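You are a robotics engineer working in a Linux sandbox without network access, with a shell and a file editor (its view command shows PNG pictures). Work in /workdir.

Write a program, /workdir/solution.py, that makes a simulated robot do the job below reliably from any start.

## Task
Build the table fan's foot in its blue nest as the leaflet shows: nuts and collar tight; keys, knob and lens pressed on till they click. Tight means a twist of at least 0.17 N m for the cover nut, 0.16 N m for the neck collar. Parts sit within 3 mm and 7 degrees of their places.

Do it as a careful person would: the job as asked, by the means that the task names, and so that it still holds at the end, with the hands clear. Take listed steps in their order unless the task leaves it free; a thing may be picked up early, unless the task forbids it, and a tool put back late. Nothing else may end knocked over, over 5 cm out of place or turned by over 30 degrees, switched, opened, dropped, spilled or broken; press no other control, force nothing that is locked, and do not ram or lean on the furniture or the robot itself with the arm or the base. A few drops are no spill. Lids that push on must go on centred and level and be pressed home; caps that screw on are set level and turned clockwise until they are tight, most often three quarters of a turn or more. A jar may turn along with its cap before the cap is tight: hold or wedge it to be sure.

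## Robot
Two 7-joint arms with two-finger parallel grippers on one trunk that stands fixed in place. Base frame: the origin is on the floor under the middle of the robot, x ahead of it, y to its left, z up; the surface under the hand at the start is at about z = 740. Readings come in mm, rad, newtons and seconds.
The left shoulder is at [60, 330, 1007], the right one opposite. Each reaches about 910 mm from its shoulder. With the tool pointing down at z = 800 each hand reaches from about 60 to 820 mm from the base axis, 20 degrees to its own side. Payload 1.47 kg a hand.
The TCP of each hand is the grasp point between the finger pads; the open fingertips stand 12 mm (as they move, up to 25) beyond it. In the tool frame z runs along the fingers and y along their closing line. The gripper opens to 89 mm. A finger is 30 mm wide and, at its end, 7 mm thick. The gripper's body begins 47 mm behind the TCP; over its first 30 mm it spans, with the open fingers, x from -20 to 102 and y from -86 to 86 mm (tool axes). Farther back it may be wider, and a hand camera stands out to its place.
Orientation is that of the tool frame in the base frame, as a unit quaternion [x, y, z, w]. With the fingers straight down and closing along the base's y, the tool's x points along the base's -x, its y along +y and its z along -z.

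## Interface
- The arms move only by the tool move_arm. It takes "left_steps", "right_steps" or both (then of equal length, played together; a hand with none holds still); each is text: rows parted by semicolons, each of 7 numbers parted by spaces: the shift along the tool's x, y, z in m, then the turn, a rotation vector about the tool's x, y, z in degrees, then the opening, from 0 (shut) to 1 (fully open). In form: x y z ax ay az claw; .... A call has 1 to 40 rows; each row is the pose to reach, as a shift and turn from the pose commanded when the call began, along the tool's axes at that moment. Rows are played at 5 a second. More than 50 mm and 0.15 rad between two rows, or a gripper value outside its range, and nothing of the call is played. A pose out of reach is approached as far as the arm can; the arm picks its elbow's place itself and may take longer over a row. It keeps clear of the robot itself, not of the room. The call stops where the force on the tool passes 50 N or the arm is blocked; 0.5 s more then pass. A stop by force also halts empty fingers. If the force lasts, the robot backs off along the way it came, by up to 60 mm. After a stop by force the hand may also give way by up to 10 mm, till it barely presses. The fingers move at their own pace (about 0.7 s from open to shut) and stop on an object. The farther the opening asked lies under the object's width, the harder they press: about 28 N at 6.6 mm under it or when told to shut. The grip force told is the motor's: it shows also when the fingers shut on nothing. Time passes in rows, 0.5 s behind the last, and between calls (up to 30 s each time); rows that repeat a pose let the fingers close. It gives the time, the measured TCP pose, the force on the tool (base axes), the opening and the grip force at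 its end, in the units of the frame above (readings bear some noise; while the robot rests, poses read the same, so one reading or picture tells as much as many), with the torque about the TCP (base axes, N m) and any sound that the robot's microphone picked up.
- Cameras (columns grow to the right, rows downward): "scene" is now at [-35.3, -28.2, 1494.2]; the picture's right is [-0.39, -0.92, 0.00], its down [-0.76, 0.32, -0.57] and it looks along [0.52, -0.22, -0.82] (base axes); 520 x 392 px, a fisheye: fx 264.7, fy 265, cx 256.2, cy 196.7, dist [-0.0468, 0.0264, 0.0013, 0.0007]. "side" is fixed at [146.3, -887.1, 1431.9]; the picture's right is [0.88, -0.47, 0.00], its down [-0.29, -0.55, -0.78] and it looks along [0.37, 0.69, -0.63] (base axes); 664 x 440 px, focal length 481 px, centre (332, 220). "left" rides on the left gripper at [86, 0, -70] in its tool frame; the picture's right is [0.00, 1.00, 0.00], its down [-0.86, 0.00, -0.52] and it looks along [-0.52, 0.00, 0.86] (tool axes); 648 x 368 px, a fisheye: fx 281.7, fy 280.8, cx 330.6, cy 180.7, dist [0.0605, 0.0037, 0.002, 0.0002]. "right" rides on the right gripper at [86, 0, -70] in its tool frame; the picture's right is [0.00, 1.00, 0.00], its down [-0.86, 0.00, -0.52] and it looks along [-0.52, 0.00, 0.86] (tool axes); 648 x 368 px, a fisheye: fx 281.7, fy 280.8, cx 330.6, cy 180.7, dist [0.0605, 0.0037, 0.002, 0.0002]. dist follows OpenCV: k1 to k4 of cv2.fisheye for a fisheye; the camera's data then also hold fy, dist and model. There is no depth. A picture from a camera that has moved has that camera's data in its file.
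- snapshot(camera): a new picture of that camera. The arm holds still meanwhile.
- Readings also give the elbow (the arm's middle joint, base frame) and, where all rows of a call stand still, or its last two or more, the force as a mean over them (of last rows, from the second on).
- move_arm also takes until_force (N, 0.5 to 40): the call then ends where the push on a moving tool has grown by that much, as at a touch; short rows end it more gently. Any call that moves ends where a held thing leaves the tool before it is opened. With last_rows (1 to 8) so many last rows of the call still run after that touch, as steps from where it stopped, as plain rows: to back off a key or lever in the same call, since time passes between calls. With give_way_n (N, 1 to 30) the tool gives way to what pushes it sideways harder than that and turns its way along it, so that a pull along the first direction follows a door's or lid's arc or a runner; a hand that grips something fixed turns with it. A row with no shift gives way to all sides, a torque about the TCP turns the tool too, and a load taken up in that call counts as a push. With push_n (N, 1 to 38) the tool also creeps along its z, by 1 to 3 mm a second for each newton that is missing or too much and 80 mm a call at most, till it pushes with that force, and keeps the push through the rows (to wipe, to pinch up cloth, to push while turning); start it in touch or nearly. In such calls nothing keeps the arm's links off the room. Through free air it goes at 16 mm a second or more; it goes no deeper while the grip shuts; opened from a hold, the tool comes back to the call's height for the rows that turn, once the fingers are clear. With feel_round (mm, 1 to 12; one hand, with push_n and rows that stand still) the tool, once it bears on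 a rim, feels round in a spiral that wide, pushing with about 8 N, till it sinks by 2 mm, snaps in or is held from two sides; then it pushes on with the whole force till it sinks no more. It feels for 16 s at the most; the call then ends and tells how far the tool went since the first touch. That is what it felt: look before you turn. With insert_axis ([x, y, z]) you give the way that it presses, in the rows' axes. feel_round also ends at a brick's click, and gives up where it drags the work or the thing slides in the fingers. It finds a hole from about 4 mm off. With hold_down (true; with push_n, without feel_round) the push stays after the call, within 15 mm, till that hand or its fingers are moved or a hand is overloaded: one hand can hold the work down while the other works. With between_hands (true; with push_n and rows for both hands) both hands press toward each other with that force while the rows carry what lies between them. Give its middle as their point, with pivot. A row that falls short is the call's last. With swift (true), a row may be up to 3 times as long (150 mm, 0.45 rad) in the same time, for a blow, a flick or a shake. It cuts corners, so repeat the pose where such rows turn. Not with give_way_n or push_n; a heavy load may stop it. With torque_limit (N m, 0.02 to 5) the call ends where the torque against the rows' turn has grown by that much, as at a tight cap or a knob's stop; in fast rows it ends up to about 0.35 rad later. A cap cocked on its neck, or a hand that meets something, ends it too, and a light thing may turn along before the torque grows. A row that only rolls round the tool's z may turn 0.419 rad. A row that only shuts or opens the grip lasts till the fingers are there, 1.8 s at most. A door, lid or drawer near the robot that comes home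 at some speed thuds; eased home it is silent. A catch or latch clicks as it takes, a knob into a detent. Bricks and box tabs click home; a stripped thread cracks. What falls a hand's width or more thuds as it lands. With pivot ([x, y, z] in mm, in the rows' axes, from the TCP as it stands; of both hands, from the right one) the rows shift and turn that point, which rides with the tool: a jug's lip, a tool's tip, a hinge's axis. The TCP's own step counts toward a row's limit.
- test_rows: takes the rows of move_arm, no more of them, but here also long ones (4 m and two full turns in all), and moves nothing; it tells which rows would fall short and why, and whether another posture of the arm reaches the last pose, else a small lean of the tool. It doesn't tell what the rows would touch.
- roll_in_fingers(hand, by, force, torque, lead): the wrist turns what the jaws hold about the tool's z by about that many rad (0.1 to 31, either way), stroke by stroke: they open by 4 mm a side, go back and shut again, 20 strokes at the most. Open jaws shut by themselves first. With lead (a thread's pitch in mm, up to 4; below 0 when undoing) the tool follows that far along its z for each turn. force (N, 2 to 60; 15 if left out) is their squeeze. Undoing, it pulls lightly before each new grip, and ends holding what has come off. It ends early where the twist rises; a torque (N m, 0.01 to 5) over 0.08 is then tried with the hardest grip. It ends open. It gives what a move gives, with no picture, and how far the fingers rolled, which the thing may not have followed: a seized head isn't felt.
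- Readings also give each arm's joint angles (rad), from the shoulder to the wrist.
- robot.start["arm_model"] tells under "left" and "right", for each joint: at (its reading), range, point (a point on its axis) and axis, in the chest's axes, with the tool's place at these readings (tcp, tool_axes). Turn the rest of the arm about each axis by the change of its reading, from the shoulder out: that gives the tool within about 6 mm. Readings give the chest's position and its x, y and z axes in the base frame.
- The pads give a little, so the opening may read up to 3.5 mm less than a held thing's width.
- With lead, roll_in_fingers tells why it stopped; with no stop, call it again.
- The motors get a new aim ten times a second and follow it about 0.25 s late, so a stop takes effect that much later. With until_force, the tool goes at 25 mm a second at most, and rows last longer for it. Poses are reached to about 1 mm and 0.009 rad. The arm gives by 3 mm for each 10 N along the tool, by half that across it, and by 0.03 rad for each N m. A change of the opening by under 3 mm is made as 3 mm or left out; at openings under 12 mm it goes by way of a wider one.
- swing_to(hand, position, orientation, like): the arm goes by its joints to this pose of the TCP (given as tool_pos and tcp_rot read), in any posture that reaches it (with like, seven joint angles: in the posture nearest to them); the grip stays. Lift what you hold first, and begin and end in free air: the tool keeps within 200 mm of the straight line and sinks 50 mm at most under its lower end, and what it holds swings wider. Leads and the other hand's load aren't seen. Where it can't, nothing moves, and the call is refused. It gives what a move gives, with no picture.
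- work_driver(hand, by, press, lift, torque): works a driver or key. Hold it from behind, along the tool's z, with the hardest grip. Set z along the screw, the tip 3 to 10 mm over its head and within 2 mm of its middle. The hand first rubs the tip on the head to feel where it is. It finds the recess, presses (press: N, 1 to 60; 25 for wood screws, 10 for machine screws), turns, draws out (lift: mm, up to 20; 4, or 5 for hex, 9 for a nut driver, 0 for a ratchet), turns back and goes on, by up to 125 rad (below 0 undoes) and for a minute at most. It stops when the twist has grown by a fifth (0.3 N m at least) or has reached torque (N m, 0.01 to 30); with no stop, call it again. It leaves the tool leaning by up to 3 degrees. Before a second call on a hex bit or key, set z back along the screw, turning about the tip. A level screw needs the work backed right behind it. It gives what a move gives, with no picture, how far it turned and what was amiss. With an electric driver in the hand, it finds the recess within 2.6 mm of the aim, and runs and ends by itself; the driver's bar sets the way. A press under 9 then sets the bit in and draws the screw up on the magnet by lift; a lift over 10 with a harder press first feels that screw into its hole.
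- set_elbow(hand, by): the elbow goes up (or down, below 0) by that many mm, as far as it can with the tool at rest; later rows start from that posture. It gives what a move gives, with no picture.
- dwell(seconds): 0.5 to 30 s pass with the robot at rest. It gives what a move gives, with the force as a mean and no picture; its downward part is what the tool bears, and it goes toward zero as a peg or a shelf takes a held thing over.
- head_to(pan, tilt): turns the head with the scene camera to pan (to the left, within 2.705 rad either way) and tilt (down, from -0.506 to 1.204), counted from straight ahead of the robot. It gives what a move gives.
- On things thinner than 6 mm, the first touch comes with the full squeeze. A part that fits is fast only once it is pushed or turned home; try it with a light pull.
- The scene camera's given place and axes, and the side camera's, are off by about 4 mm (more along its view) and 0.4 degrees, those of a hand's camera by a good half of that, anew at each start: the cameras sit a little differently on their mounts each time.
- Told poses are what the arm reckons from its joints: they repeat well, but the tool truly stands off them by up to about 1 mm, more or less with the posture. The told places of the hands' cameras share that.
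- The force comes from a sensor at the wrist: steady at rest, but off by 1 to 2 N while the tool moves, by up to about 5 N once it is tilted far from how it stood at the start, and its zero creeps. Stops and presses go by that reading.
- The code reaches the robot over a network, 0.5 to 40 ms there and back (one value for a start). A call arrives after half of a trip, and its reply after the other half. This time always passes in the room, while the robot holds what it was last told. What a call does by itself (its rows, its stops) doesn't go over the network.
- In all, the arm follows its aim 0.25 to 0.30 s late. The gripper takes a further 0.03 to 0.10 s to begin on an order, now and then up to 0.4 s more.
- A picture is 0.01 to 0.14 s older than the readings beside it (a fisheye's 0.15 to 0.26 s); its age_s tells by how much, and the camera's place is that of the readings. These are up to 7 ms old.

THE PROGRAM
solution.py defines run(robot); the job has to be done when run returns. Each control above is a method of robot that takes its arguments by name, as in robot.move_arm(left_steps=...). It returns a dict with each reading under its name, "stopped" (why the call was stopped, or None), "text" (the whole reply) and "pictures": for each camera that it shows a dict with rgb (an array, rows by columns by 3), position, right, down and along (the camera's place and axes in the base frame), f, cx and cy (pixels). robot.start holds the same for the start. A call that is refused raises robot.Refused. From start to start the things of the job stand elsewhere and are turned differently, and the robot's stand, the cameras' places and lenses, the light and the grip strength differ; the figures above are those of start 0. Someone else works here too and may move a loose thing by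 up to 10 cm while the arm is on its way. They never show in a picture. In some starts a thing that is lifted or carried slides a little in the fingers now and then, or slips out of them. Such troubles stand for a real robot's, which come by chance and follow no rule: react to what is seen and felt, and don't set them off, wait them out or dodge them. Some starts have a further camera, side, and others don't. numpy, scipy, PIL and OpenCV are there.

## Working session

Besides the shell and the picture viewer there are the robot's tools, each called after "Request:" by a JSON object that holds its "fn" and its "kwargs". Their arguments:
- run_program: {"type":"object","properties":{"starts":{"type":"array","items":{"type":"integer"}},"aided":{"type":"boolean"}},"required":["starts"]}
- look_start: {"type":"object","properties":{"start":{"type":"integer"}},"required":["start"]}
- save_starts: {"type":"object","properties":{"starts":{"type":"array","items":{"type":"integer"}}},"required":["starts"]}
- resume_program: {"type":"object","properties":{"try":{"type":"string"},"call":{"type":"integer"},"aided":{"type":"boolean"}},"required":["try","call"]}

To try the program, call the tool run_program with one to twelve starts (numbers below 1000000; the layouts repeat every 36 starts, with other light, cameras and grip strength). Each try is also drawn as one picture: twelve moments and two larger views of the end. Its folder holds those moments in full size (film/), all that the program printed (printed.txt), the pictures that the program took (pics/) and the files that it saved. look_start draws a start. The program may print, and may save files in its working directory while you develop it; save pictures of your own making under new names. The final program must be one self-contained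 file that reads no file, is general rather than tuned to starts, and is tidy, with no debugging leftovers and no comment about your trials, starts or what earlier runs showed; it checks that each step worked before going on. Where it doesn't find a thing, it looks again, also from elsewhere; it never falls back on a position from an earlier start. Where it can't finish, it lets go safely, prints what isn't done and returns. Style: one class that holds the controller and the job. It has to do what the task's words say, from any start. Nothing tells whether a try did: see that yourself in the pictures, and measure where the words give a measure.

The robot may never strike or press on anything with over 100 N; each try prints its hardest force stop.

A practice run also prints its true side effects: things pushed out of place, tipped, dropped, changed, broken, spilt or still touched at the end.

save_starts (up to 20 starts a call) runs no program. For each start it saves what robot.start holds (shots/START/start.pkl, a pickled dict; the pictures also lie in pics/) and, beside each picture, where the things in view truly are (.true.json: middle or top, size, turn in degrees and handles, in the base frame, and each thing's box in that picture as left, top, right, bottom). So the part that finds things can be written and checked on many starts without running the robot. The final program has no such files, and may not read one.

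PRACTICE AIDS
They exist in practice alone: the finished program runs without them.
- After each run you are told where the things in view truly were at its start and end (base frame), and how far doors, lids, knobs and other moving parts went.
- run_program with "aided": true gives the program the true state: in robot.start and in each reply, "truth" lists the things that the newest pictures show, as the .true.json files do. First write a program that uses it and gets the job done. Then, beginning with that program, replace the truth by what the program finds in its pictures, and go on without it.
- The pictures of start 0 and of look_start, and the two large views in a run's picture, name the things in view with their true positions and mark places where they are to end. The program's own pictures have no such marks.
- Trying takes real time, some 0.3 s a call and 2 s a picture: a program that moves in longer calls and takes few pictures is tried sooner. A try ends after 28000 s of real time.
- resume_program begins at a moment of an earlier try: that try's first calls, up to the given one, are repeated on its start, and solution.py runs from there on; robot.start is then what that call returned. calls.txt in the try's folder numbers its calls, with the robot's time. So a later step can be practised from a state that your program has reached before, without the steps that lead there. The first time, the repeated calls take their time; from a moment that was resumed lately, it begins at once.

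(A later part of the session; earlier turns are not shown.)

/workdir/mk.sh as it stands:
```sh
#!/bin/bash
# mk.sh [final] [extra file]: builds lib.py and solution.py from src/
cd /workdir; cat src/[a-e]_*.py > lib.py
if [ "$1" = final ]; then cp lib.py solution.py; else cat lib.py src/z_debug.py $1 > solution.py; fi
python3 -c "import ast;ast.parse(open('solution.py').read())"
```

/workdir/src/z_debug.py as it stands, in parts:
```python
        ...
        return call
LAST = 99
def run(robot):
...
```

Request:
{"fn": "run_program", "kwargs": {"starts": [0,3,7,12,19,22,24,25,27,31,32,33]}}

```text
start 0: the program crashed; ended at 9 s after 5 calls; force stops 0; side effects: none; picture: runs/020_start0/film.png
truly, at the start (base frame, mm): iron weight middle [523.0, 175.0, 750.0], turned -124.0 degrees; iron weight middle [609.0, 160.0, 750.0], turned -4.0 degrees; run capacitor middle [685.0, -110.0, 756.0], turned 7.0 degrees; terminal block middle [373.0, 51.0, 749.0], turned 143.0 degrees; speed switch middle [698.0, 136.0, 764.0], turned -76.0 degrees; clockwork timer middle [721.0, -2.0, 766.0], turned 58.0 degrees; pilot lamp middle [536.0, 108.0, 763.0], turned -107.0 degrees; top cover middle [555.0, -372.0, 770.0], turned -90.0 degrees; trim ring middle [413.0, -543.0, 744.0], turned 177.0 degrees; neck tube middle [394.0, -438.0, 775.0], turned 173.0 degrees; cover nut middle [620.0, 82.0, 746.0], turned -110.0 degrees; cover nut middle [435.0, 98.0, 746.0], turned 125.0 degrees; piano key middle [650.0, -2.0, 747.0], turned -113.0 degrees; piano key middle [404.0, -135.0, 747.0], turned -162.0 degrees; piano key middle [424.0, -213.0, 747.0], turned -116.0 degrees; piano key middle [420.0, -378.0, 747.0], turned -168.0 degrees
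truly, at the end (base frame, mm): iron weight middle [523.0, 175.0, 750.0], turned -124.0 degrees; iron weight middle [609.0, 160.0, 750.0], turned -4.0 degrees; run capacitor middle [685.0, -110.0, 756.0], turned 7.0 degrees; terminal block middle [373.0, 51.0, 749.0], turned 143.0 degrees; speed switch middle [698.0, 136.0, 764.0], turned -76.0 degrees; clockwork timer middle [721.0, -2.0, 766.0], turned 58.0 degrees; pilot lamp middle [536.0, 108.0, 763.0], turned -107.0 degrees; top cover middle [555.0, -372.0, 770.0], turned -90.0 degrees; trim ring middle [413.0, -543.0, 744.0], turned 177.0 degrees; neck tube middle [394.0, -438.0, 775.0], turned 173.0 degrees; cover nut middle [620.0, 82.0, 746.0], turned -110.0 degrees; cover nut middle [435.0, 98.0, 746.0], turned 125.0 degrees; piano key middle [650.0, -2.0, 747.0], turned -113.0 degrees; piano key middle [404.0, -135.0, 747.0], turned -162.0 degrees; piano key middle [424.0, -213.0, 747.0], turned -116.0 degrees; piano key middle [420.0, -378.0, 747.0], turned -168.0 degrees
built 0 real 6 cpu 0
Traceback (most recent call last):
  File "solution.py", line 1667, in run
    b.build()
    ~~~~~~~^^
  File "solution.py", line 1703, in _build
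    self.prepare()
    ~~~~~~~~~~~~^^
  File "solution.py", line 1578, in prepare
    nest = find_nest(make_view(self.robot.snapshot(camera='scene')['pictures']['scene']), 740)
                               ~~~~~~~~~~~~~~~~~~~^^^^^^^^^^^^^^^^
  File "solution.py", line 1656, in call
    if out['time_s'] > 4200 or self.n > 3500: raise SystemExit('too long')
       ~~~^^^^^^^^^^
KeyError: 'time_s'

start 3: the program crashed; ended at 9 s after 5 calls; force stops 0; side effects: none; picture: runs/020_start3/film.png
truly, at the start (base frame, mm): iron weight middle [614.0, 145.0, 750.0], turned 85.0 degrees; iron weight middle [455.0, 293.0, 750.0], turned 174.0 degrees; run capacitor middle [442.0, 146.0, 756.0], turned 92.0 degrees; terminal block middle [396.0, 218.0, 749.0], turned -151.0 degrees; speed switch middle [517.0, 139.0, 764.0], turned -38.0 degrees; clockwork timer middle [563.0, 379.0, 766.0], turned -119.0 degrees; pilot lamp middle [669.0, 175.0, 763.0], turned -95.0 degrees; top cover middle [608.0, -268.0, 770.0], turned -171.0 degrees; trim ring middle [533.0, -420.0, 744.0], turned 86.0 degrees; neck tube middle [402.0, -483.0, 775.0], turned -174.0 degrees; cover nut middle [364.0, 172.0, 746.0], turned 179.0 degrees; cover nut middle [515.0, 231.0, 746.0], turned 122.0 degrees; piano key middle [322.0, 56.0, 747.0], turned -57.0 degrees; piano key middle [681.0, 140.0, 747.0], turned 96.0 degrees; piano key middle [631.0, -150.0, 747.0], turned 86.0 degrees; piano key middle [393.0, -270.0, 747.0], turned -151.0 degrees
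truly, at the end (base frame, mm): iron weight middle [614.0, 145.0, 750.0], turned 85.0 degrees; iron weight middle [455.0, 293.0, 750.0], turned 174.0 degrees; run capacitor middle [442.0, 146.0, 756.0], turned 92.0 degrees; terminal block middle [396.0, 218.0, 749.0], turned -151.0 degrees; speed switch middle [517.0, 139.0, 764.0], turned -38.0 degrees; clockwork timer middle [563.0, 379.0, 766.0], turned -119.0 degrees; pilot lamp middle [669.0, 175.0, 763.0], turned -95.0 degrees; top cover middle [608.0, -268.0, 770.0], turned -171.0 degrees; trim ring middle [533.0, -420.0, 744.0], turned 86.0 degrees; neck tube middle [402.0, -483.0, 775.0], turned -174.0 degrees; cover nut middle [364.0, 172.0, 746.0], turned 179.0 degrees; cover nut middle [515.0, 231.0, 746.0], turned 122.0 degrees; piano key middle [322.0, 56.0, 747.0], turned -57.0 degrees; piano key middle [681.0, 140.0, 747.0], turned 96.0 degrees; piano key middle [631.0, -150.0, 747.0], turned 86.0 degrees; piano key middle [393.0, -270.0, 747.0], turned -151.0 degrees
built 0 real 6 cpu 0
Traceback (most recent call last):
  File "solution.py", line 1667, in run
    b.build()
    ~~~~~~~^^
  File "solution.py", line 1703, in _build
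    self.prepare()
    ~~~~~~~~~~~~^^
  File "solution.py", line 1578, in prepare
    nest = find_nest(make_view(self.robot.snapshot(camera='scene')['pictures']['scene']), 740)
                               ~~~~~~~~~~~~~~~~~~~^^^^^^^^^^^^^^^^
  File "solution.py", line 1656, in call
    if out['time_s'] > 4200 or self.n > 3500: raise SystemExit('too long')
       ~~~^^^^^^^^^^
KeyError: 'time_s'

start 7: the program crashed; ended at 9 s after 5 calls; force stops 0; side effects: none; picture: runs/020_start7/film.png
truly, at the start (base frame, mm): iron weight middle [468.0, -136.0, 750.0], turned -105.0 degrees; iron weight middle [465.0, 276.0, 750.0], turned -49.0 degrees; run capacitor middle [717.0, 103.0, 756.0], turned 116.0 degrees; terminal block middle [768.0, 21.0, 749.0], turned 107.0 degrees; speed switch middle [542.0, 146.0, 764.0], turned 0.0 degrees; clockwork timer middle [706.0, 315.0, 766.0], turned 141.0 degrees; pilot lamp middle [619.0, 181.0, 763.0], turned -44.0 degrees; top cover middle [708.0, -400.0, 770.0], turned 92.0 degrees; trim ring middle [590.0, -448.0, 744.0], turned -161.0 degrees; neck tube middle [500.0, -415.0, 775.0], turned -106.0 degrees; cover nut middle [560.0, -301.0, 746.0], turned -51.0 degrees; cover nut middle [545.0, 254.0, 746.0], turned -72.0 degrees; piano key middle [622.0, 92.0, 747.0], turned 48.0 degrees; piano key middle [421.0, 10.0, 747.0], turned 45.0 degrees; piano key middle [705.0, -169.0, 747.0], turned -87.0 degrees; piano key middle [425.0, 213.0, 747.0], turned 80.0 degrees
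truly, at the end (base frame, mm): iron weight middle [468.0, -136.0, 750.0], turned -105.0 degrees; iron weight middle [465.0, 276.0, 750.0], turned -49.0 degrees; run capacitor middle [717.0, 103.0, 756.0], turned 116.0 degrees; terminal block middle [768.0, 21.0, 749.0], turned 107.0 degrees; speed switch middle [542.0, 146.0, 764.0], turned 0.0 degrees; clockwork timer middle [706.0, 315.0, 766.0], turned 141.0 degrees; pilot lamp middle [619.0, 181.0, 763.0], turned -44.0 degrees; top cover middle [708.0, -400.0, 770.0], turned 92.0 degrees; trim ring middle [590.0, -448.0, 744.0], turned -161.0 degrees; neck tube middle [500.0, -415.0, 775.0], turned -106.0 degrees; cover nut middle [560.0, -301.0, 746.0], turned -51.0 degrees; cover nut middle [545.0, 254.0, 746.0], turned -72.0 degrees; piano key middle [622.0, 92.0, 747.0], turned 48.0 degrees; piano key middle [421.0, 10.0, 747.0], turned 45.0 degrees; piano key middle [705.0, -169.0, 747.0], turned -87.0 degrees; piano key middle [425.0, 213.0, 747.0], turned 80.0 degrees
built 0 real 6 cpu 0
Traceback (most recent call last):
  File "solution.py", line 1667, in run
    b.build()
    ~~~~~~~^^
  File "solution.py", line 1703, in _build
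    self.prepare()
    ~~~~~~~~~~~~^^
  File "solution.py", line 1578, in prepare
    nest = find_nest(make_view(self.robot.snapshot(camera='scene')['pictures']['scene']), 740)
                               ~~~~~~~~~~~~~~~~~~~^^^^^^^^^^^^^^^^
  File "solution.py", line 1656, in call
    if out['time_s'] > 4200 or self.n > 3500: raise SystemExit('too long')
       ~~~^^^^^^^^^^
KeyError: 'time_s'

start 12: the program crashed; ended at 9 s after 5 calls; force stops 0; side effects: none; picture: runs/020_start12/film.png
truly, at the start (base frame, mm): iron weight middle [402.0, 342.0, 750.0], turned -114.0 degrees; iron weight middle [747.0, 361.0, 750.0], turned 11.0 degrees; run capacitor middle [525.0, 325.0, 756.0], turned 135.0 degrees; terminal block middle [408.0, 440.0, 749.0], turned 118.0 degrees; speed switch middle [755.0, 44.0, 764.0], turned -81.0 degrees; clockwork timer middle [728.0, 139.0, 766.0], turned 167.0 degrees; pilot lamp middle [435.0, 283.0, 763.0], turned 72.0 degrees; top cover middle [670.0, -238.0, 770.0], turned -90.0 degrees; trim ring middle [420.0, -331.0, 744.0], turned 93.0 degrees; neck tube middle [554.0, -242.0, 775.0], turned -16.0 degrees; cover nut middle [705.0, 279.0, 746.0], turned 54.0 degrees; cover nut middle [503.0, 479.0, 746.0], turned 151.0 degrees; piano key middle [649.0, -69.0, 747.0], turned 138.0 degrees; piano key middle [505.0, -119.0, 747.0], turned 34.0 degrees; piano key middle [389.0, 66.0, 747.0], turned -41.0 degrees; piano key middle [451.0, -145.0, 747.0], turned -124.0 degrees
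truly, at the end (base frame, mm): iron weight middle [402.0, 342.0, 750.0], turned -114.0 degrees; iron weight middle [747.0, 361.0, 750.0], turned 11.0 degrees; run capacitor middle [525.0, 325.0, 756.0], turned 135.0 degrees; terminal block middle [408.0, 440.0, 749.0], turned 118.0 degrees; speed switch middle [755.0, 44.0, 764.0], turned -81.0 degrees; clockwork timer middle [728.0, 139.0, 766.0], turned 167.0 degrees; pilot lamp middle [435.0, 283.0, 763.0], turned 72.0 degrees; top cover middle [670.0, -238.0, 770.0], turned -90.0 degrees; trim ring middle [420.0, -331.0, 744.0], turned 93.0 degrees; neck tube middle [554.0, -242.0, 775.0], turned -16.0 degrees; cover nut middle [705.0, 279.0, 746.0], turned 54.0 degrees; cover nut middle [503.0, 479.0, 746.0], turned 151.0 degrees; piano key middle [649.0, -69.0, 747.0], turned 138.0 degrees; piano key middle [505.0, -119.0, 747.0], turned 34.0 degrees; piano key middle [389.0, 66.0, 747.0], turned -41.0 degrees; piano key middle [451.0, -145.0, 747.0], turned -124.0 degrees
built 0 real 6 cpu 0
Traceback (most recent call last):
  File "solution.py", line 1667, in run
    b.build()
    ~~~~~~~^^
  File "solution.py", line 1703, in _build
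    self.prepare()
    ~~~~~~~~~~~~^^
  File "solution.py", line 1578, in prepare
    nest = find_nest(make_view(self.robot.snapshot(camera='scene')['pictures']['scene']), 740)
                               ~~~~~~~~~~~~~~~~~~~^^^^^^^^^^^^^^^^
  File "solution.py", line 1656, in call
    if out['time_s'] > 4200 or self.n > 3500: raise SystemExit('too long')
       ~~~^^^^^^^^^^
KeyError: 'time_s'

start 19: the program crashed; ended at 10 s after 5 calls; force stops 0; side effects: none; picture: runs/020_start19/film.png
truly, at the start (base frame, mm): iron weight middle [394.0, 315.0, 750.0], turned -64.0 degrees; iron weight middle [712.0, 216.0, 750.0], turned -106.0 degrees; run capacitor middle [657.0, -217.0, 756.0], turned 179.0 degrees; terminal block middle [387.0, 43.0, 749.0], turned 157.0 degrees; speed switch middle [601.0, 148.0, 764.0], turned -7.0 degrees; clockwork timer middle [446.0, 144.0, 766.0], turned 82.0 degrees; pilot lamp middle [602.0, 232.0, 763.0], turned -81.0 degrees; top cover middle [685.0, -431.0, 770.0], turned -138.0 degrees; trim ring middle [498.0, -488.0, 744.0], turned -121.0 degrees; neck tube middle [382.0, -417.0, 775.0], turned -125.0 degrees; cover nut middle [462.0, -194.0, 746.0], turned 117.0 degrees; cover nut middle [715.0, 343.0, 746.0], turned -162.0 degrees; piano key middle [366.0, -10.0, 747.0], turned 87.0 degrees; piano key middle [375.0, 174.0, 747.0], turned -60.0 degrees; piano key middle [353.0, -280.0, 747.0], turned 85.0 degrees; piano key middle [664.0, -21.0, 747.0], turned 110.0 degrees
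truly, at the end (base frame, mm): iron weight middle [394.0, 315.0, 750.0], turned -64.0 degrees; iron weight middle [712.0, 216.0, 750.0], turned -106.0 degrees; run capacitor middle [657.0, -217.0, 756.0], turned 179.0 degrees; terminal block middle [387.0, 43.0, 749.0], turned 157.0 degrees; speed switch middle [601.0, 148.0, 764.0], turned -7.0 degrees; clockwork timer middle [446.0, 144.0, 766.0], turned 82.0 degrees; pilot lamp middle [602.0, 232.0, 763.0], turned -81.0 degrees; top cover middle [685.0, -431.0, 770.0], turned -138.0 degrees; trim ring middle [498.0, -488.0, 744.0], turned -121.0 degrees; neck tube middle [382.0, -417.0, 775.0], turned -125.0 degrees; cover nut middle [462.0, -194.0, 746.0], turned 117.0 degrees; cover nut middle [715.0, 343.0, 746.0], turned -162.0 degrees; piano key middle [366.0, -10.0, 747.0], turned 87.0 degrees; piano key middle [375.0, 174.0, 747.0], turned -60.0 degrees; piano key middle [353.0, -280.0, 747.0], turned 85.0 degrees; piano key middle [664.0, -21.0, 747.0], turned 110.0 degrees
built 0 real 6 cpu 0
Traceback (most recent call last):
  File "solution.py", line 1667, in run
    b.build()
    ~~~~~~~^^
  File "solution.py", line 1703, in _build
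    self.prepare()
    ~~~~~~~~~~~~^^
  File "solution.py", line 1578, in prepare
    nest = find_nest(make_view(self.robot.snapshot(camera='scene')['pictures']['scene']), 740)
                               ~~~~~~~~~~~~~~~~~~~^^^^^^^^^^^^^^^^
  File "solution.py", line 1656, in call
    if out['time_s'] > 4200 or self.n > 3500: raise SystemExit('too long')
       ~~~^^^^^^^^^^
KeyError: 'time_s'

start 22: the program crashed; ended at 9 s after 5 calls; force stops 0; side effects: none; picture: runs/020_start22/film.png
truly, at the start (base frame, mm): iron weight middle [730.0, 200.0, 750.0], turned -43.0 degrees; iron weight middle [464.0, 261.0, 750.0], turned 72.0 degrees; run capacitor middle [478.0, -26.0, 756.0], turned -127.0 degrees; terminal block middle [591.0, 384.0, 749.0], turned 97.0 degrees; speed switch middle [787.0, 356.0, 764.0], turned 167.0 degrees; clockwork timer middle [553.0, 266.0, 766.0], turned -66.0 degrees; pilot lamp middle [661.0, 176.0, 763.0], turned 63.0 degrees; top cover middle [720.0, -320.0, 770.0], turned -79.0 degrees; trim ring middle [738.0, -50.0, 744.0], turned -41.0 degrees; neck tube middle [682.0, -125.0, 775.0], turned -86.0 degrees; cover nut middle [687.0, 278.0, 746.0], turned -4.0 degrees; cover nut middle [484.0, 180.0, 746.0], turned -119.0 degrees; piano key middle [454.0, 35.0, 747.0], turned 24.0 degrees; piano key middle [744.0, 99.0, 747.0], turned 148.0 degrees; piano key middle [579.0, -258.0, 747.0], turned 55.0 degrees; piano key middle [521.0, 346.0, 747.0], turned -159.0 degrees
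truly, at the end (base frame, mm): iron weight middle [730.0, 200.0, 750.0], turned -43.0 degrees; iron weight middle [464.0, 261.0, 750.0], turned 72.0 degrees; run capacitor middle [478.0, -26.0, 756.0], turned -127.0 degrees; terminal block middle [591.0, 384.0, 749.0], turned 97.0 degrees; speed switch middle [787.0, 356.0, 764.0], turned 167.0 degrees; clockwork timer middle [553.0, 266.0, 766.0], turned -66.0 degrees; pilot lamp middle [661.0, 176.0, 763.0], turned 63.0 degrees; top cover middle [720.0, -320.0, 770.0], turned -79.0 degrees; trim ring middle [738.0, -50.0, 744.0], turned -41.0 degrees; neck tube middle [682.0, -125.0, 775.0], turned -86.0 degrees; cover nut middle [687.0, 278.0, 746.0], turned -4.0 degrees; cover nut middle [484.0, 180.0, 746.0], turned -119.0 degrees; piano key middle [454.0, 35.0, 747.0], turned 24.0 degrees; piano key middle [744.0, 99.0, 747.0], turned 148.0 degrees; piano key middle [579.0, -258.0, 747.0], turned 55.0 degrees; piano key middle [521.0, 346.0, 747.0], turned -159.0 degrees
built 0 real 6 cpu 0
Traceback (most recent call last):
  File "solution.py", line 1667, in run
    b.build()
    ~~~~~~~^^
  File "solution.py", line 1703, in _build
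    self.prepare()
    ~~~~~~~~~~~~^^
  File "solution.py", line 1578, in prepare
    nest = find_nest(make_view(self.robot.snapshot(camera='scene')['pictures']['scene']), 740)
                               ~~~~~~~~~~~~~~~~~~~^^^^^^^^^^^^^^^^
  File "solution.py", line 1656, in call
    if out['time_s'] > 4200 or self.n > 3500: raise SystemExit('too long')
       ~~~^^^^^^^^^^
KeyError: 'time_s'

start 24: the program crashed; ended at 9 s after 5 calls; force stops 0; side effects: none; picture: runs/020_start24/film.png
truly, at the start (base frame, mm): iron weight middle [669.0, 262.0, 750.0], turned 138.0 degrees; iron weight middle [670.0, 120.0, 750.0], turned -176.0 degrees; run capacitor middle [562.0, 513.0, 756.0], turned -168.0 degrees; terminal block middle [608.0, 325.0, 749.0], turned 80.0 degrees; speed switch middle [431.0, 369.0, 764.0], turned 81.0 degrees; clockwork timer middle [527.0, 279.0, 766.0], turned -176.0 degrees; pilot lamp middle [714.0, 418.0, 763.0], turned 172.0 degrees; top cover middle [631.0, -211.0, 770.0], turned -86.0 degrees; trim ring middle [394.0, -325.0, 744.0], turned -131.0 degrees; neck tube middle [515.0, -228.0, 775.0], turned -65.0 degrees; cover nut middle [461.0, 265.0, 746.0], turned 85.0 degrees; cover nut middle [412.0, 54.0, 746.0], turned -132.0 degrees; piano key middle [655.0, -16.0, 747.0], turned 58.0 degrees; piano key middle [380.0, 127.0, 747.0], turned 117.0 degrees; piano key middle [669.0, 39.0, 747.0], turned -165.0 degrees; piano key middle [506.0, 418.0, 747.0], turned -126.0 degrees
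truly, at the end (base frame, mm): iron weight middle [669.0, 262.0, 750.0], turned 138.0 degrees; iron weight middle [670.0, 120.0, 750.0], turned -176.0 degrees; run capacitor middle [562.0, 513.0, 756.0], turned -168.0 degrees; terminal block middle [608.0, 325.0, 749.0], turned 80.0 degrees; speed switch middle [431.0, 369.0, 764.0], turned 81.0 degrees; clockwork timer middle [527.0, 279.0, 766.0], turned -176.0 degrees; pilot lamp middle [714.0, 418.0, 763.0], turned 172.0 degrees; top cover middle [631.0, -211.0, 770.0], turned -86.0 degrees; trim ring middle [394.0, -325.0, 744.0], turned -131.0 degrees; neck tube middle [515.0, -228.0, 775.0], turned -65.0 degrees; cover nut middle [461.0, 265.0, 746.0], turned 85.0 degrees; cover nut middle [412.0, 54.0, 746.0], turned -132.0 degrees; piano key middle [655.0, -16.0, 747.0], turned 58.0 degrees; piano key middle [380.0, 127.0, 747.0], turned 117.0 degrees; piano key middle [669.0, 39.0, 747.0], turned -165.0 degrees; piano key middle [506.0, 418.0, 747.0], turned -126.0 degrees
built 0 real 6 cpu 0
Traceback (most recent call last):
  File "solution.py", line 1667, in run
    b.build()
    ~~~~~~~^^
  File "solution.py", line 1703, in _build
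    self.prepare()
    ~~~~~~~~~~~~^^
  File "solution.py", line 1578, in prepare
    nest = find_nest(make_view(self.robot.snapshot(camera='scene')['pictures']['scene']), 740)
                               ~~~~~~~~~~~~~~~~~~~^^^^^^^^^^^^^^^^
  File "solution.py", line 1656, in call
    if out['time_s'] > 4200 or self.n > 3500: raise SystemExit('too long')
       ~~~^^^^^^^^^^
KeyError: 'time_s'

start 25: the program crashed; ended at 9 s after 5 calls; force stops 0; side effects: none; picture: runs/020_start25/film.png
truly, at the start (base frame, mm): iron weight middle [662.0, 152.0, 750.0], turned 62.0 degrees; iron weight middle [445.0, 158.0, 750.0], turned -146.0 degrees; run capacitor middle [382.0, 158.0, 756.0], turned 79.0 degrees; terminal block middle [733.0, 110.0, 749.0], turned 10.0 degrees; speed switch middle [457.0, 405.0, 764.0], turned 9.0 degrees; clockwork timer middle [462.0, 272.0, 766.0], turned -51.0 degrees; pilot lamp middle [536.0, 162.0, 763.0], turned -53.0 degrees; top cover middle [563.0, -330.0, 770.0], turned -81.0 degrees; trim ring middle [711.0, 11.0, 744.0], turned 124.0 degrees; neck tube middle [379.0, -195.0, 775.0], turned 49.0 degrees; cover nut middle [659.0, 298.0, 746.0], turned -9.0 degrees; cover nut middle [569.0, 241.0, 746.0], turned -132.0 degrees; piano key middle [746.0, -169.0, 747.0], turned -81.0 degrees; piano key middle [405.0, -124.0, 747.0], turned -134.0 degrees; piano key middle [707.0, -257.0, 747.0], turned 90.0 degrees; piano key middle [409.0, -273.0, 747.0], turned 112.0 degrees
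truly, at the end (base frame, mm): iron weight middle [662.0, 152.0, 750.0], turned 62.0 degrees; iron weight middle [445.0, 158.0, 750.0], turned -146.0 degrees; run capacitor middle [382.0, 158.0, 756.0], turned 79.0 degrees; terminal block middle [733.0, 110.0, 749.0], turned 10.0 degrees; speed switch middle [457.0, 405.0, 764.0], turned 9.0 degrees; clockwork timer middle [462.0, 272.0, 766.0], turned -51.0 degrees; pilot lamp middle [536.0, 162.0, 763.0], turned -53.0 degrees; top cover middle [563.0, -330.0, 770.0], turned -81.0 degrees; trim ring middle [711.0, 11.0, 744.0], turned 124.0 degrees; neck tube middle [379.0, -195.0, 775.0], turned 49.0 degrees; cover nut middle [659.0, 298.0, 746.0], turned -9.0 degrees; cover nut middle [569.0, 241.0, 746.0], turned -132.0 degrees; piano key middle [746.0, -169.0, 747.0], turned -81.0 degrees; piano key middle [405.0, -124.0, 747.0], turned -134.0 degrees; piano key middle [707.0, -257.0, 747.0], turned 90.0 degrees; piano key middle [409.0, -273.0, 747.0], turned 112.0 degrees
built 0 real 6 cpu 0
Traceback (most recent call last):
  File "solution.py", line 1667, in run
    b.build()
    ~~~~~~~^^
  File "solution.py", line 1703, in _build
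    self.prepare()
    ~~~~~~~~~~~~^^
  File "solution.py", line 1578, in prepare
    nest = find_nest(make_view(self.robot.snapshot(camera='scene')['pictures']['scene']), 740)
                               ~~~~~~~~~~~~~~~~~~~^^^^^^^^^^^^^^^^
  File "solution.py", line 1656, in call
    if out['time_s'] > 4200 or self.n > 3500: raise SystemExit('too long')
       ~~~^^^^^^^^^^
KeyError: 'time_s'

start 27: the program crashed; ended at 9 s after 5 calls; force stops 0; side effects: none; picture: runs/020_start27/film.png
truly, at the start (base frame, mm): iron weight middle [555.0, 228.0, 750.0], turned 148.0 degrees; iron weight middle [726.0, 344.0, 750.0], turned 88.0 degrees; run capacitor middle [347.0, 68.0, 756.0], turned 126.0 degrees; terminal block middle [630.0, -37.0, 749.0], turned 144.0 degrees; speed switch middle [444.0, 253.0, 764.0], turned 66.0 degrees; clockwork timer middle [465.0, 449.0, 766.0], turned -44.0 degrees; pilot lamp middle [373.0, 284.0, 763.0], turned 114.0 degrees; top cover middle [595.0, -255.0, 770.0], turned -80.0 degrees; trim ring middle [498.0, -458.0, 744.0], turned 23.0 degrees; neck tube middle [338.0, -190.0, 775.0], turned -143.0 degrees; cover nut middle [361.0, 220.0, 746.0], turned -29.0 degrees; cover nut middle [597.0, 363.0, 746.0], turned -113.0 degrees; piano key middle [646.0, -99.0, 747.0], turned -132.0 degrees; piano key middle [654.0, 168.0, 747.0], turned 18.0 degrees; piano key middle [387.0, -257.0, 747.0], turned -68.0 degrees; piano key middle [355.0, -78.0, 747.0], turned 32.0 degrees
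truly, at the end (base frame, mm): iron weight middle [555.0, 228.0, 750.0], turned 148.0 degrees; iron weight middle [726.0, 344.0, 750.0], turned 88.0 degrees; run capacitor middle [347.0, 68.0, 756.0], turned 126.0 degrees; terminal block middle [630.0, -37.0, 749.0], turned 144.0 degrees; speed switch middle [444.0, 253.0, 764.0], turned 66.0 degrees; clockwork timer middle [465.0, 449.0, 766.0], turned -44.0 degrees; pilot lamp middle [373.0, 284.0, 763.0], turned 114.0 degrees; top cover middle [595.0, -255.0, 770.0], turned -80.0 degrees; trim ring middle [498.0, -458.0, 744.0], turned 23.0 degrees; neck tube middle [338.0, -190.0, 775.0], turned -143.0 degrees; cover nut middle [361.0, 220.0, 746.0], turned -29.0 degrees; cover nut middle [597.0, 363.0, 746.0], turned -113.0 degrees; piano key middle [646.0, -99.0, 747.0], turned -132.0 degrees; piano key middle [654.0, 168.0, 747.0], turned 18.0 degrees; piano key middle [387.0, -257.0, 747.0], turned -68.0 degrees; piano key middle [355.0, -78.0, 747.0], turned 32.0 degrees
built 0 real 6 cpu 0
Traceback (most recent call last):
  File "solution.py", line 1667, in run
    b.build()
    ~~~~~~~^^
  File "solution.py", line 1703, in _build
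    self.prepare()
    ~~~~~~~~~~~~^^
  File "solution.py", line 1578, in prepare
    nest = find_nest(make_view(self.robot.snapshot(camera='scene')['pictures']['scene']), 740)
                               ~~~~~~~~~~~~~~~~~~~^^^^^^^^^^^^^^^^
  File "solution.py", line 1656, in call
    if out['time_s'] > 4200 or self.n > 3500: raise SystemExit('too long')
       ~~~^^^^^^^^^^
KeyError: 'time_s'

start 31: the program crashed; ended at 10 s after 5 calls; force stops 0; side effects: none; picture: runs/020_start31/film.png
truly, at the start (base frame, mm): iron weight middle [527.0, 270.0, 750.0], turned 36.0 degrees; iron weight middle [880.0, 292.0, 750.0], turned -147.0 degrees; run capacitor middle [719.0, 382.0, 756.0], turned -86.0 degrees; terminal block middle [746.0, 52.0, 749.0], turned -74.0 degrees; speed switch middle [689.0, 269.0, 764.0], turned -123.0 degrees; clockwork timer middle [489.0, 348.0, 766.0], turned 15.0 degrees; pilot lamp middle [724.0, 437.0, 763.0], turned -74.0 degrees; top cover middle [684.0, -212.0, 770.0], turned -21.0 degrees; trim ring middle [718.0, -63.0, 744.0], turned 127.0 degrees; neck tube middle [530.0, -121.0, 775.0], turned 169.0 degrees; cover nut middle [459.0, -26.0, 746.0], turned 163.0 degrees; cover nut middle [788.0, 212.0, 746.0], turned -178.0 degrees; piano key middle [427.0, 53.0, 747.0], turned 20.0 degrees; piano key middle [523.0, -176.0, 747.0], turned -109.0 degrees; piano key middle [466.0, -83.0, 747.0], turned 152.0 degrees; piano key middle [567.0, 347.0, 747.0], turned 61.0 degrees
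truly, at the end (base frame, mm): iron weight middle [527.0, 270.0, 750.0], turned 36.0 degrees; iron weight middle [880.0, 292.0, 750.0], turned -147.0 degrees; run capacitor middle [719.0, 382.0, 756.0], turned -86.0 degrees; terminal block middle [746.0, 52.0, 749.0], turned -74.0 degrees; speed switch middle [689.0, 269.0, 764.0], turned -123.0 degrees; clockwork timer middle [489.0, 348.0, 766.0], turned 15.0 degrees; pilot lamp middle [724.0, 437.0, 763.0], turned -74.0 degrees; top cover middle [684.0, -212.0, 770.0], turned -21.0 degrees; trim ring middle [718.0, -63.0, 744.0], turned 127.0 degrees; neck tube middle [530.0, -121.0, 775.0], turned 169.0 degrees; cover nut middle [459.0, -26.0, 746.0], turned 163.0 degrees; cover nut middle [788.0, 212.0, 746.0], turned -178.0 degrees; piano key middle [427.0, 53.0, 747.0], turned 20.0 degrees; piano key middle [523.0, -176.0, 747.0], turned -109.0 degrees; piano key middle [466.0, -83.0, 747.0], turned 152.0 degrees; piano key middle [567.0, 347.0, 747.0], turned 61.0 degrees
built 0 real 6 cpu 0
Traceback (most recent call last):
  File "solution.py", line 1667, in run
    b.build()
    ~~~~~~~^^
  File "solution.py", line 1703, in _build
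    self.prepare()
    ~~~~~~~~~~~~^^
  File "solution.py", line 1578, in prepare
    nest = find_nest(make_view(self.robot.snapshot(camera='scene')['pictures']['scene']), 740)
                               ~~~~~~~~~~~~~~~~~~~^^^^^^^^^^^^^^^^
  File "solution.py", line 1656, in call
    if out['time_s'] > 4200 or self.n > 3500: raise SystemExit('too long')
       ~~~^^^^^^^^^^
KeyError: 'time_s'

start 32: the program crashed; ended at 9 s after 5 calls; force stops 0; side effects: none; picture: runs/020_start32/film.png
truly, at the start (base frame, mm): iron weight middle [562.0, 212.0, 750.0], turned -159.0 degrees; iron weight middle [695.0, 163.0, 750.0], turned -158.0 degrees; run capacitor middle [629.0, 313.0, 756.0], turned -172.0 degrees; terminal block middle [740.0, 252.0, 749.0], turned 107.0 degrees; speed switch middle [398.0, 138.0, 764.0], turned -92.0 degrees; clockwork timer middle [406.0, 384.0, 766.0], turned 131.0 degrees; pilot lamp middle [441.0, 264.0, 763.0], turned -53.0 degrees; top cover middle [647.0, -403.0, 770.0], turned 61.0 degrees; trim ring middle [405.0, -383.0, 744.0], turned -82.0 degrees; neck tube middle [399.0, -277.0, 775.0], turned 79.0 degrees; cover nut middle [529.0, 301.0, 746.0], turned 47.0 degrees; cover nut middle [706.0, -15.0, 746.0], turned 20.0 degrees; piano key middle [710.0, 53.0, 747.0], turned 113.0 degrees; piano key middle [447.0, 198.0, 747.0], turned 62.0 degrees; piano key middle [408.0, -74.0, 747.0], turned -15.0 degrees; piano key middle [372.0, 229.0, 747.0], turned -155.0 degrees
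truly, at the end (base frame, mm): iron weight middle [562.0, 212.0, 750.0], turned -159.0 degrees; iron weight middle [695.0, 163.0, 750.0], turned -158.0 degrees; run capacitor middle [629.0, 313.0, 756.0], turned -172.0 degrees; terminal block middle [740.0, 252.0, 749.0], turned 107.0 degrees; speed switch middle [398.0, 138.0, 764.0], turned -92.0 degrees; clockwork timer middle [406.0, 384.0, 766.0], turned 131.0 degrees; pilot lamp middle [441.0, 264.0, 763.0], turned -53.0 degrees; top cover middle [647.0, -403.0, 770.0], turned 61.0 degrees; trim ring middle [405.0, -383.0, 744.0], turned -82.0 degrees; neck tube middle [399.0, -277.0, 775.0], turned 79.0 degrees; cover nut middle [529.0, 301.0, 746.0], turned 47.0 degrees; cover nut middle [706.0, -15.0, 746.0], turned 20.0 degrees; piano key middle [710.0, 53.0, 747.0], turned 113.0 degrees; piano key middle [447.0, 198.0, 747.0], turned 62.0 degrees; piano key middle [408.0, -74.0, 747.0], turned -15.0 degrees; piano key middle [372.0, 229.0, 747.0], turned -155.0 degrees
built 0 real 6 cpu 0
Traceback (most recent call last):
  File "solution.py", line 1667, in run
    b.build()
    ~~~~~~~^^
  File "solution.py", line 1703, in _build
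    self.prepare()
    ~~~~~~~~~~~~^^
  File "solution.py", line 1578, in prepare
    nest = find_nest(make_view(self.robot.snapshot(camera='scene')['pictures']['scene']), 740)
                               ~~~~~~~~~~~~~~~~~~~^^^^^^^^^^^^^^^^
  File "solution.py", line 1656, in call
    if out['time_s'] > 4200 or self.n > 3500: raise SystemExit('too long')
       ~~~^^^^^^^^^^
KeyError: 'time_s'

start 33: the program crashed; ended at 9 s after 5 calls; force stops 0; side effects: none; picture: runs/020_start33/film.png
truly, at the start (base frame, mm): iron weight middle [856.0, 176.0, 750.0], turned 24.0 degrees; iron weight middle [814.0, 281.0, 750.0], turned -48.0 degrees; run capacitor middle [555.0, 319.0, 756.0], turned -95.0 degrees; terminal block middle [727.0, 97.0, 749.0], turned 143.0 degrees; speed switch middle [533.0, 147.0, 764.0], turned 153.0 degrees; clockwork timer middle [701.0, 201.0, 766.0], turned -75.0 degrees; pilot lamp middle [504.0, 216.0, 763.0], turned 51.0 degrees; top cover middle [680.0, -390.0, 770.0], turned -99.0 degrees; trim ring middle [451.0, -367.0, 744.0], turned -122.0 degrees; neck tube middle [539.0, -374.0, 775.0], turned 58.0 degrees; cover nut middle [642.0, 407.0, 746.0], turned -21.0 degrees; cover nut middle [483.0, 284.0, 746.0], turned 147.0 degrees; piano key middle [496.0, -308.0, 747.0], turned -109.0 degrees; piano key middle [452.0, 152.0, 747.0], turned 72.0 degrees; piano key middle [827.0, -134.0, 747.0], turned 54.0 degrees; piano key middle [765.0, -85.0, 747.0], turned 5.0 degrees
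truly, at the end (base frame, mm): iron weight middle [856.0, 176.0, 750.0], turned 24.0 degrees; iron weight middle [814.0, 281.0, 750.0], turned -48.0 degrees; run capacitor middle [555.0, 319.0, 756.0], turned -95.0 degrees; terminal block middle [727.0, 97.0, 749.0], turned 143.0 degrees; speed switch middle [533.0, 147.0, 764.0], turned 153.0 degrees; clockwork timer middle [701.0, 201.0, 766.0], turned -75.0 degrees; pilot lamp middle [504.0, 216.0, 763.0], turned 51.0 degrees; top cover middle [680.0, -390.0, 770.0], turned -99.0 degrees; trim ring middle [451.0, -367.0, 744.0], turned -122.0 degrees; neck tube middle [539.0, -374.0, 775.0], turned 58.0 degrees; cover nut middle [642.0, 407.0, 746.0], turned -21.0 degrees; cover nut middle [483.0, 284.0, 746.0], turned 147.0 degrees; piano key middle [496.0, -308.0, 747.0], turned -109.0 degrees; piano key middle [452.0, 152.0, 747.0], turned 72.0 degrees; piano key middle [827.0, -134.0, 747.0], turned 54.0 degrees; piano key middle [765.0, -85.0, 747.0], turned 5.0 degrees
built 0 real 6 cpu 0
Traceback (most recent call last):
  File "solution.py", line 1667, in run
    b.build()
    ~~~~~~~^^
  File "solution.py", line 1703, in _build
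    self.prepare()
    ~~~~~~~~~~~~^^
  File "solution.py", line 1578, in prepare
    nest = find_nest(make_view(self.robot.snapshot(camera='scene')['pictures']['scene']), 740)
                               ~~~~~~~~~~~~~~~~~~~^^^^^^^^^^^^^^^^
  File "solution.py", line 1656, in call
    if out['time_s'] > 4200 or self.n > 3500: raise SystemExit('too long')
       ~~~^^^^^^^^^^
KeyError: 'time_s'
```

```bash
cd /workdir && sed -i "s/if out\['time_s'\] > 4200 or/if out.get('time_s', 0) > CAP or/; s/^LAST = 99/LAST = 99; CAP = 4200/" src/z_debug.py && (cat tmp/x7.py; echo "CAP = 330") > tmp/x8.py && ./mk.sh tmp/x8.py && rm -r runs/020_*
```

```text
(no output)
```

Request:
{"fn": "run_program", "kwargs": {"starts": [25]}}

```text
start 25: the program crashed; ended at 171 s after 101 calls; force stops 0; side effects: none; picture: runs/021_start25/film.png
truly, at the start (base frame, mm): iron weight middle [662.0, 152.0, 750.0], turned 62.0 degrees; iron weight middle [445.0, 158.0, 750.0], turned -146.0 degrees; run capacitor middle [382.0, 158.0, 756.0], turned 79.0 degrees; terminal block middle [733.0, 110.0, 749.0], turned 10.0 degrees; speed switch middle [457.0, 405.0, 764.0], turned 9.0 degrees; clockwork timer middle [462.0, 272.0, 766.0], turned -51.0 degrees; pilot lamp middle [536.0, 162.0, 763.0], turned -53.0 degrees; top cover middle [563.0, -330.0, 770.0], turned -81.0 degrees; trim ring middle [711.0, 11.0, 744.0], turned 124.0 degrees; neck tube middle [379.0, -195.0, 775.0], turned 49.0 degrees; cover nut middle [659.0, 298.0, 746.0], turned -9.0 degrees; cover nut middle [569.0, 241.0, 746.0], turned -132.0 degrees; piano key middle [746.0, -169.0, 747.0], turned -81.0 degrees; piano key middle [405.0, -124.0, 747.0], turned -134.0 degrees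; piano key middle [707.0, -257.0, 747.0], turned 90.0 degrees; piano key middle [409.0, -273.0, 747.0], turned 112.0 degrees
truly, at the end (base frame, mm): iron weight middle [662.0, 152.0, 750.0], turned 62.0 degrees; iron weight middle [445.0, 158.0, 750.0], turned -146.0 degrees; run capacitor middle [382.0, 158.0, 756.0], turned 79.0 degrees; terminal block middle [733.0, 110.0, 749.0], turned 10.0 degrees; speed switch middle [457.0, 405.0, 764.0], turned 9.0 degrees; clockwork timer middle [462.0, 272.0, 766.0], turned -51.0 degrees; pilot lamp middle [536.0, 162.0, 763.0], turned -53.0 degrees; top cover middle [563.0, -330.0, 770.0], turned -81.0 degrees; trim ring middle [711.0, 11.0, 744.0], turned 124.0 degrees; neck tube middle [379.0, -195.0, 775.0], turned 49.0 degrees; cover nut middle [659.0, 298.0, 746.0], turned -9.0 degrees; cover nut middle [569.0, 241.0, 746.0], turned -132.0 degrees; piano key middle [746.0, -169.0, 747.0], turned -81.0 degrees; piano key middle [405.0, -124.0, 747.0], turned -134.0 degrees; piano key middle [707.0, -257.0, 747.0], turned 90.0 degrees; piano key middle [409.0, -273.0, 747.0], turned 112.0 degrees
Looking again: the nest is not where it seemed to be
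Looking again: the nest is not where it seemed to be
Looking again: the nest is not where it seemed to be
Looking again: the nest is not where it seemed to be
built 0 real 123 cpu 4
Traceback (most recent call last):
  File "solution.py", line 1667, in run
    b.build()
    ~~~~~~~^^
  File "solution.py", line 1703, in _build
    self.prepare()
    ~~~~~~~~~~~~^^
  File "solution.py", line 1594, in prepare
    raise Impasse('the work place was not found')
<run_path>.Impasse: the work place was not found
```

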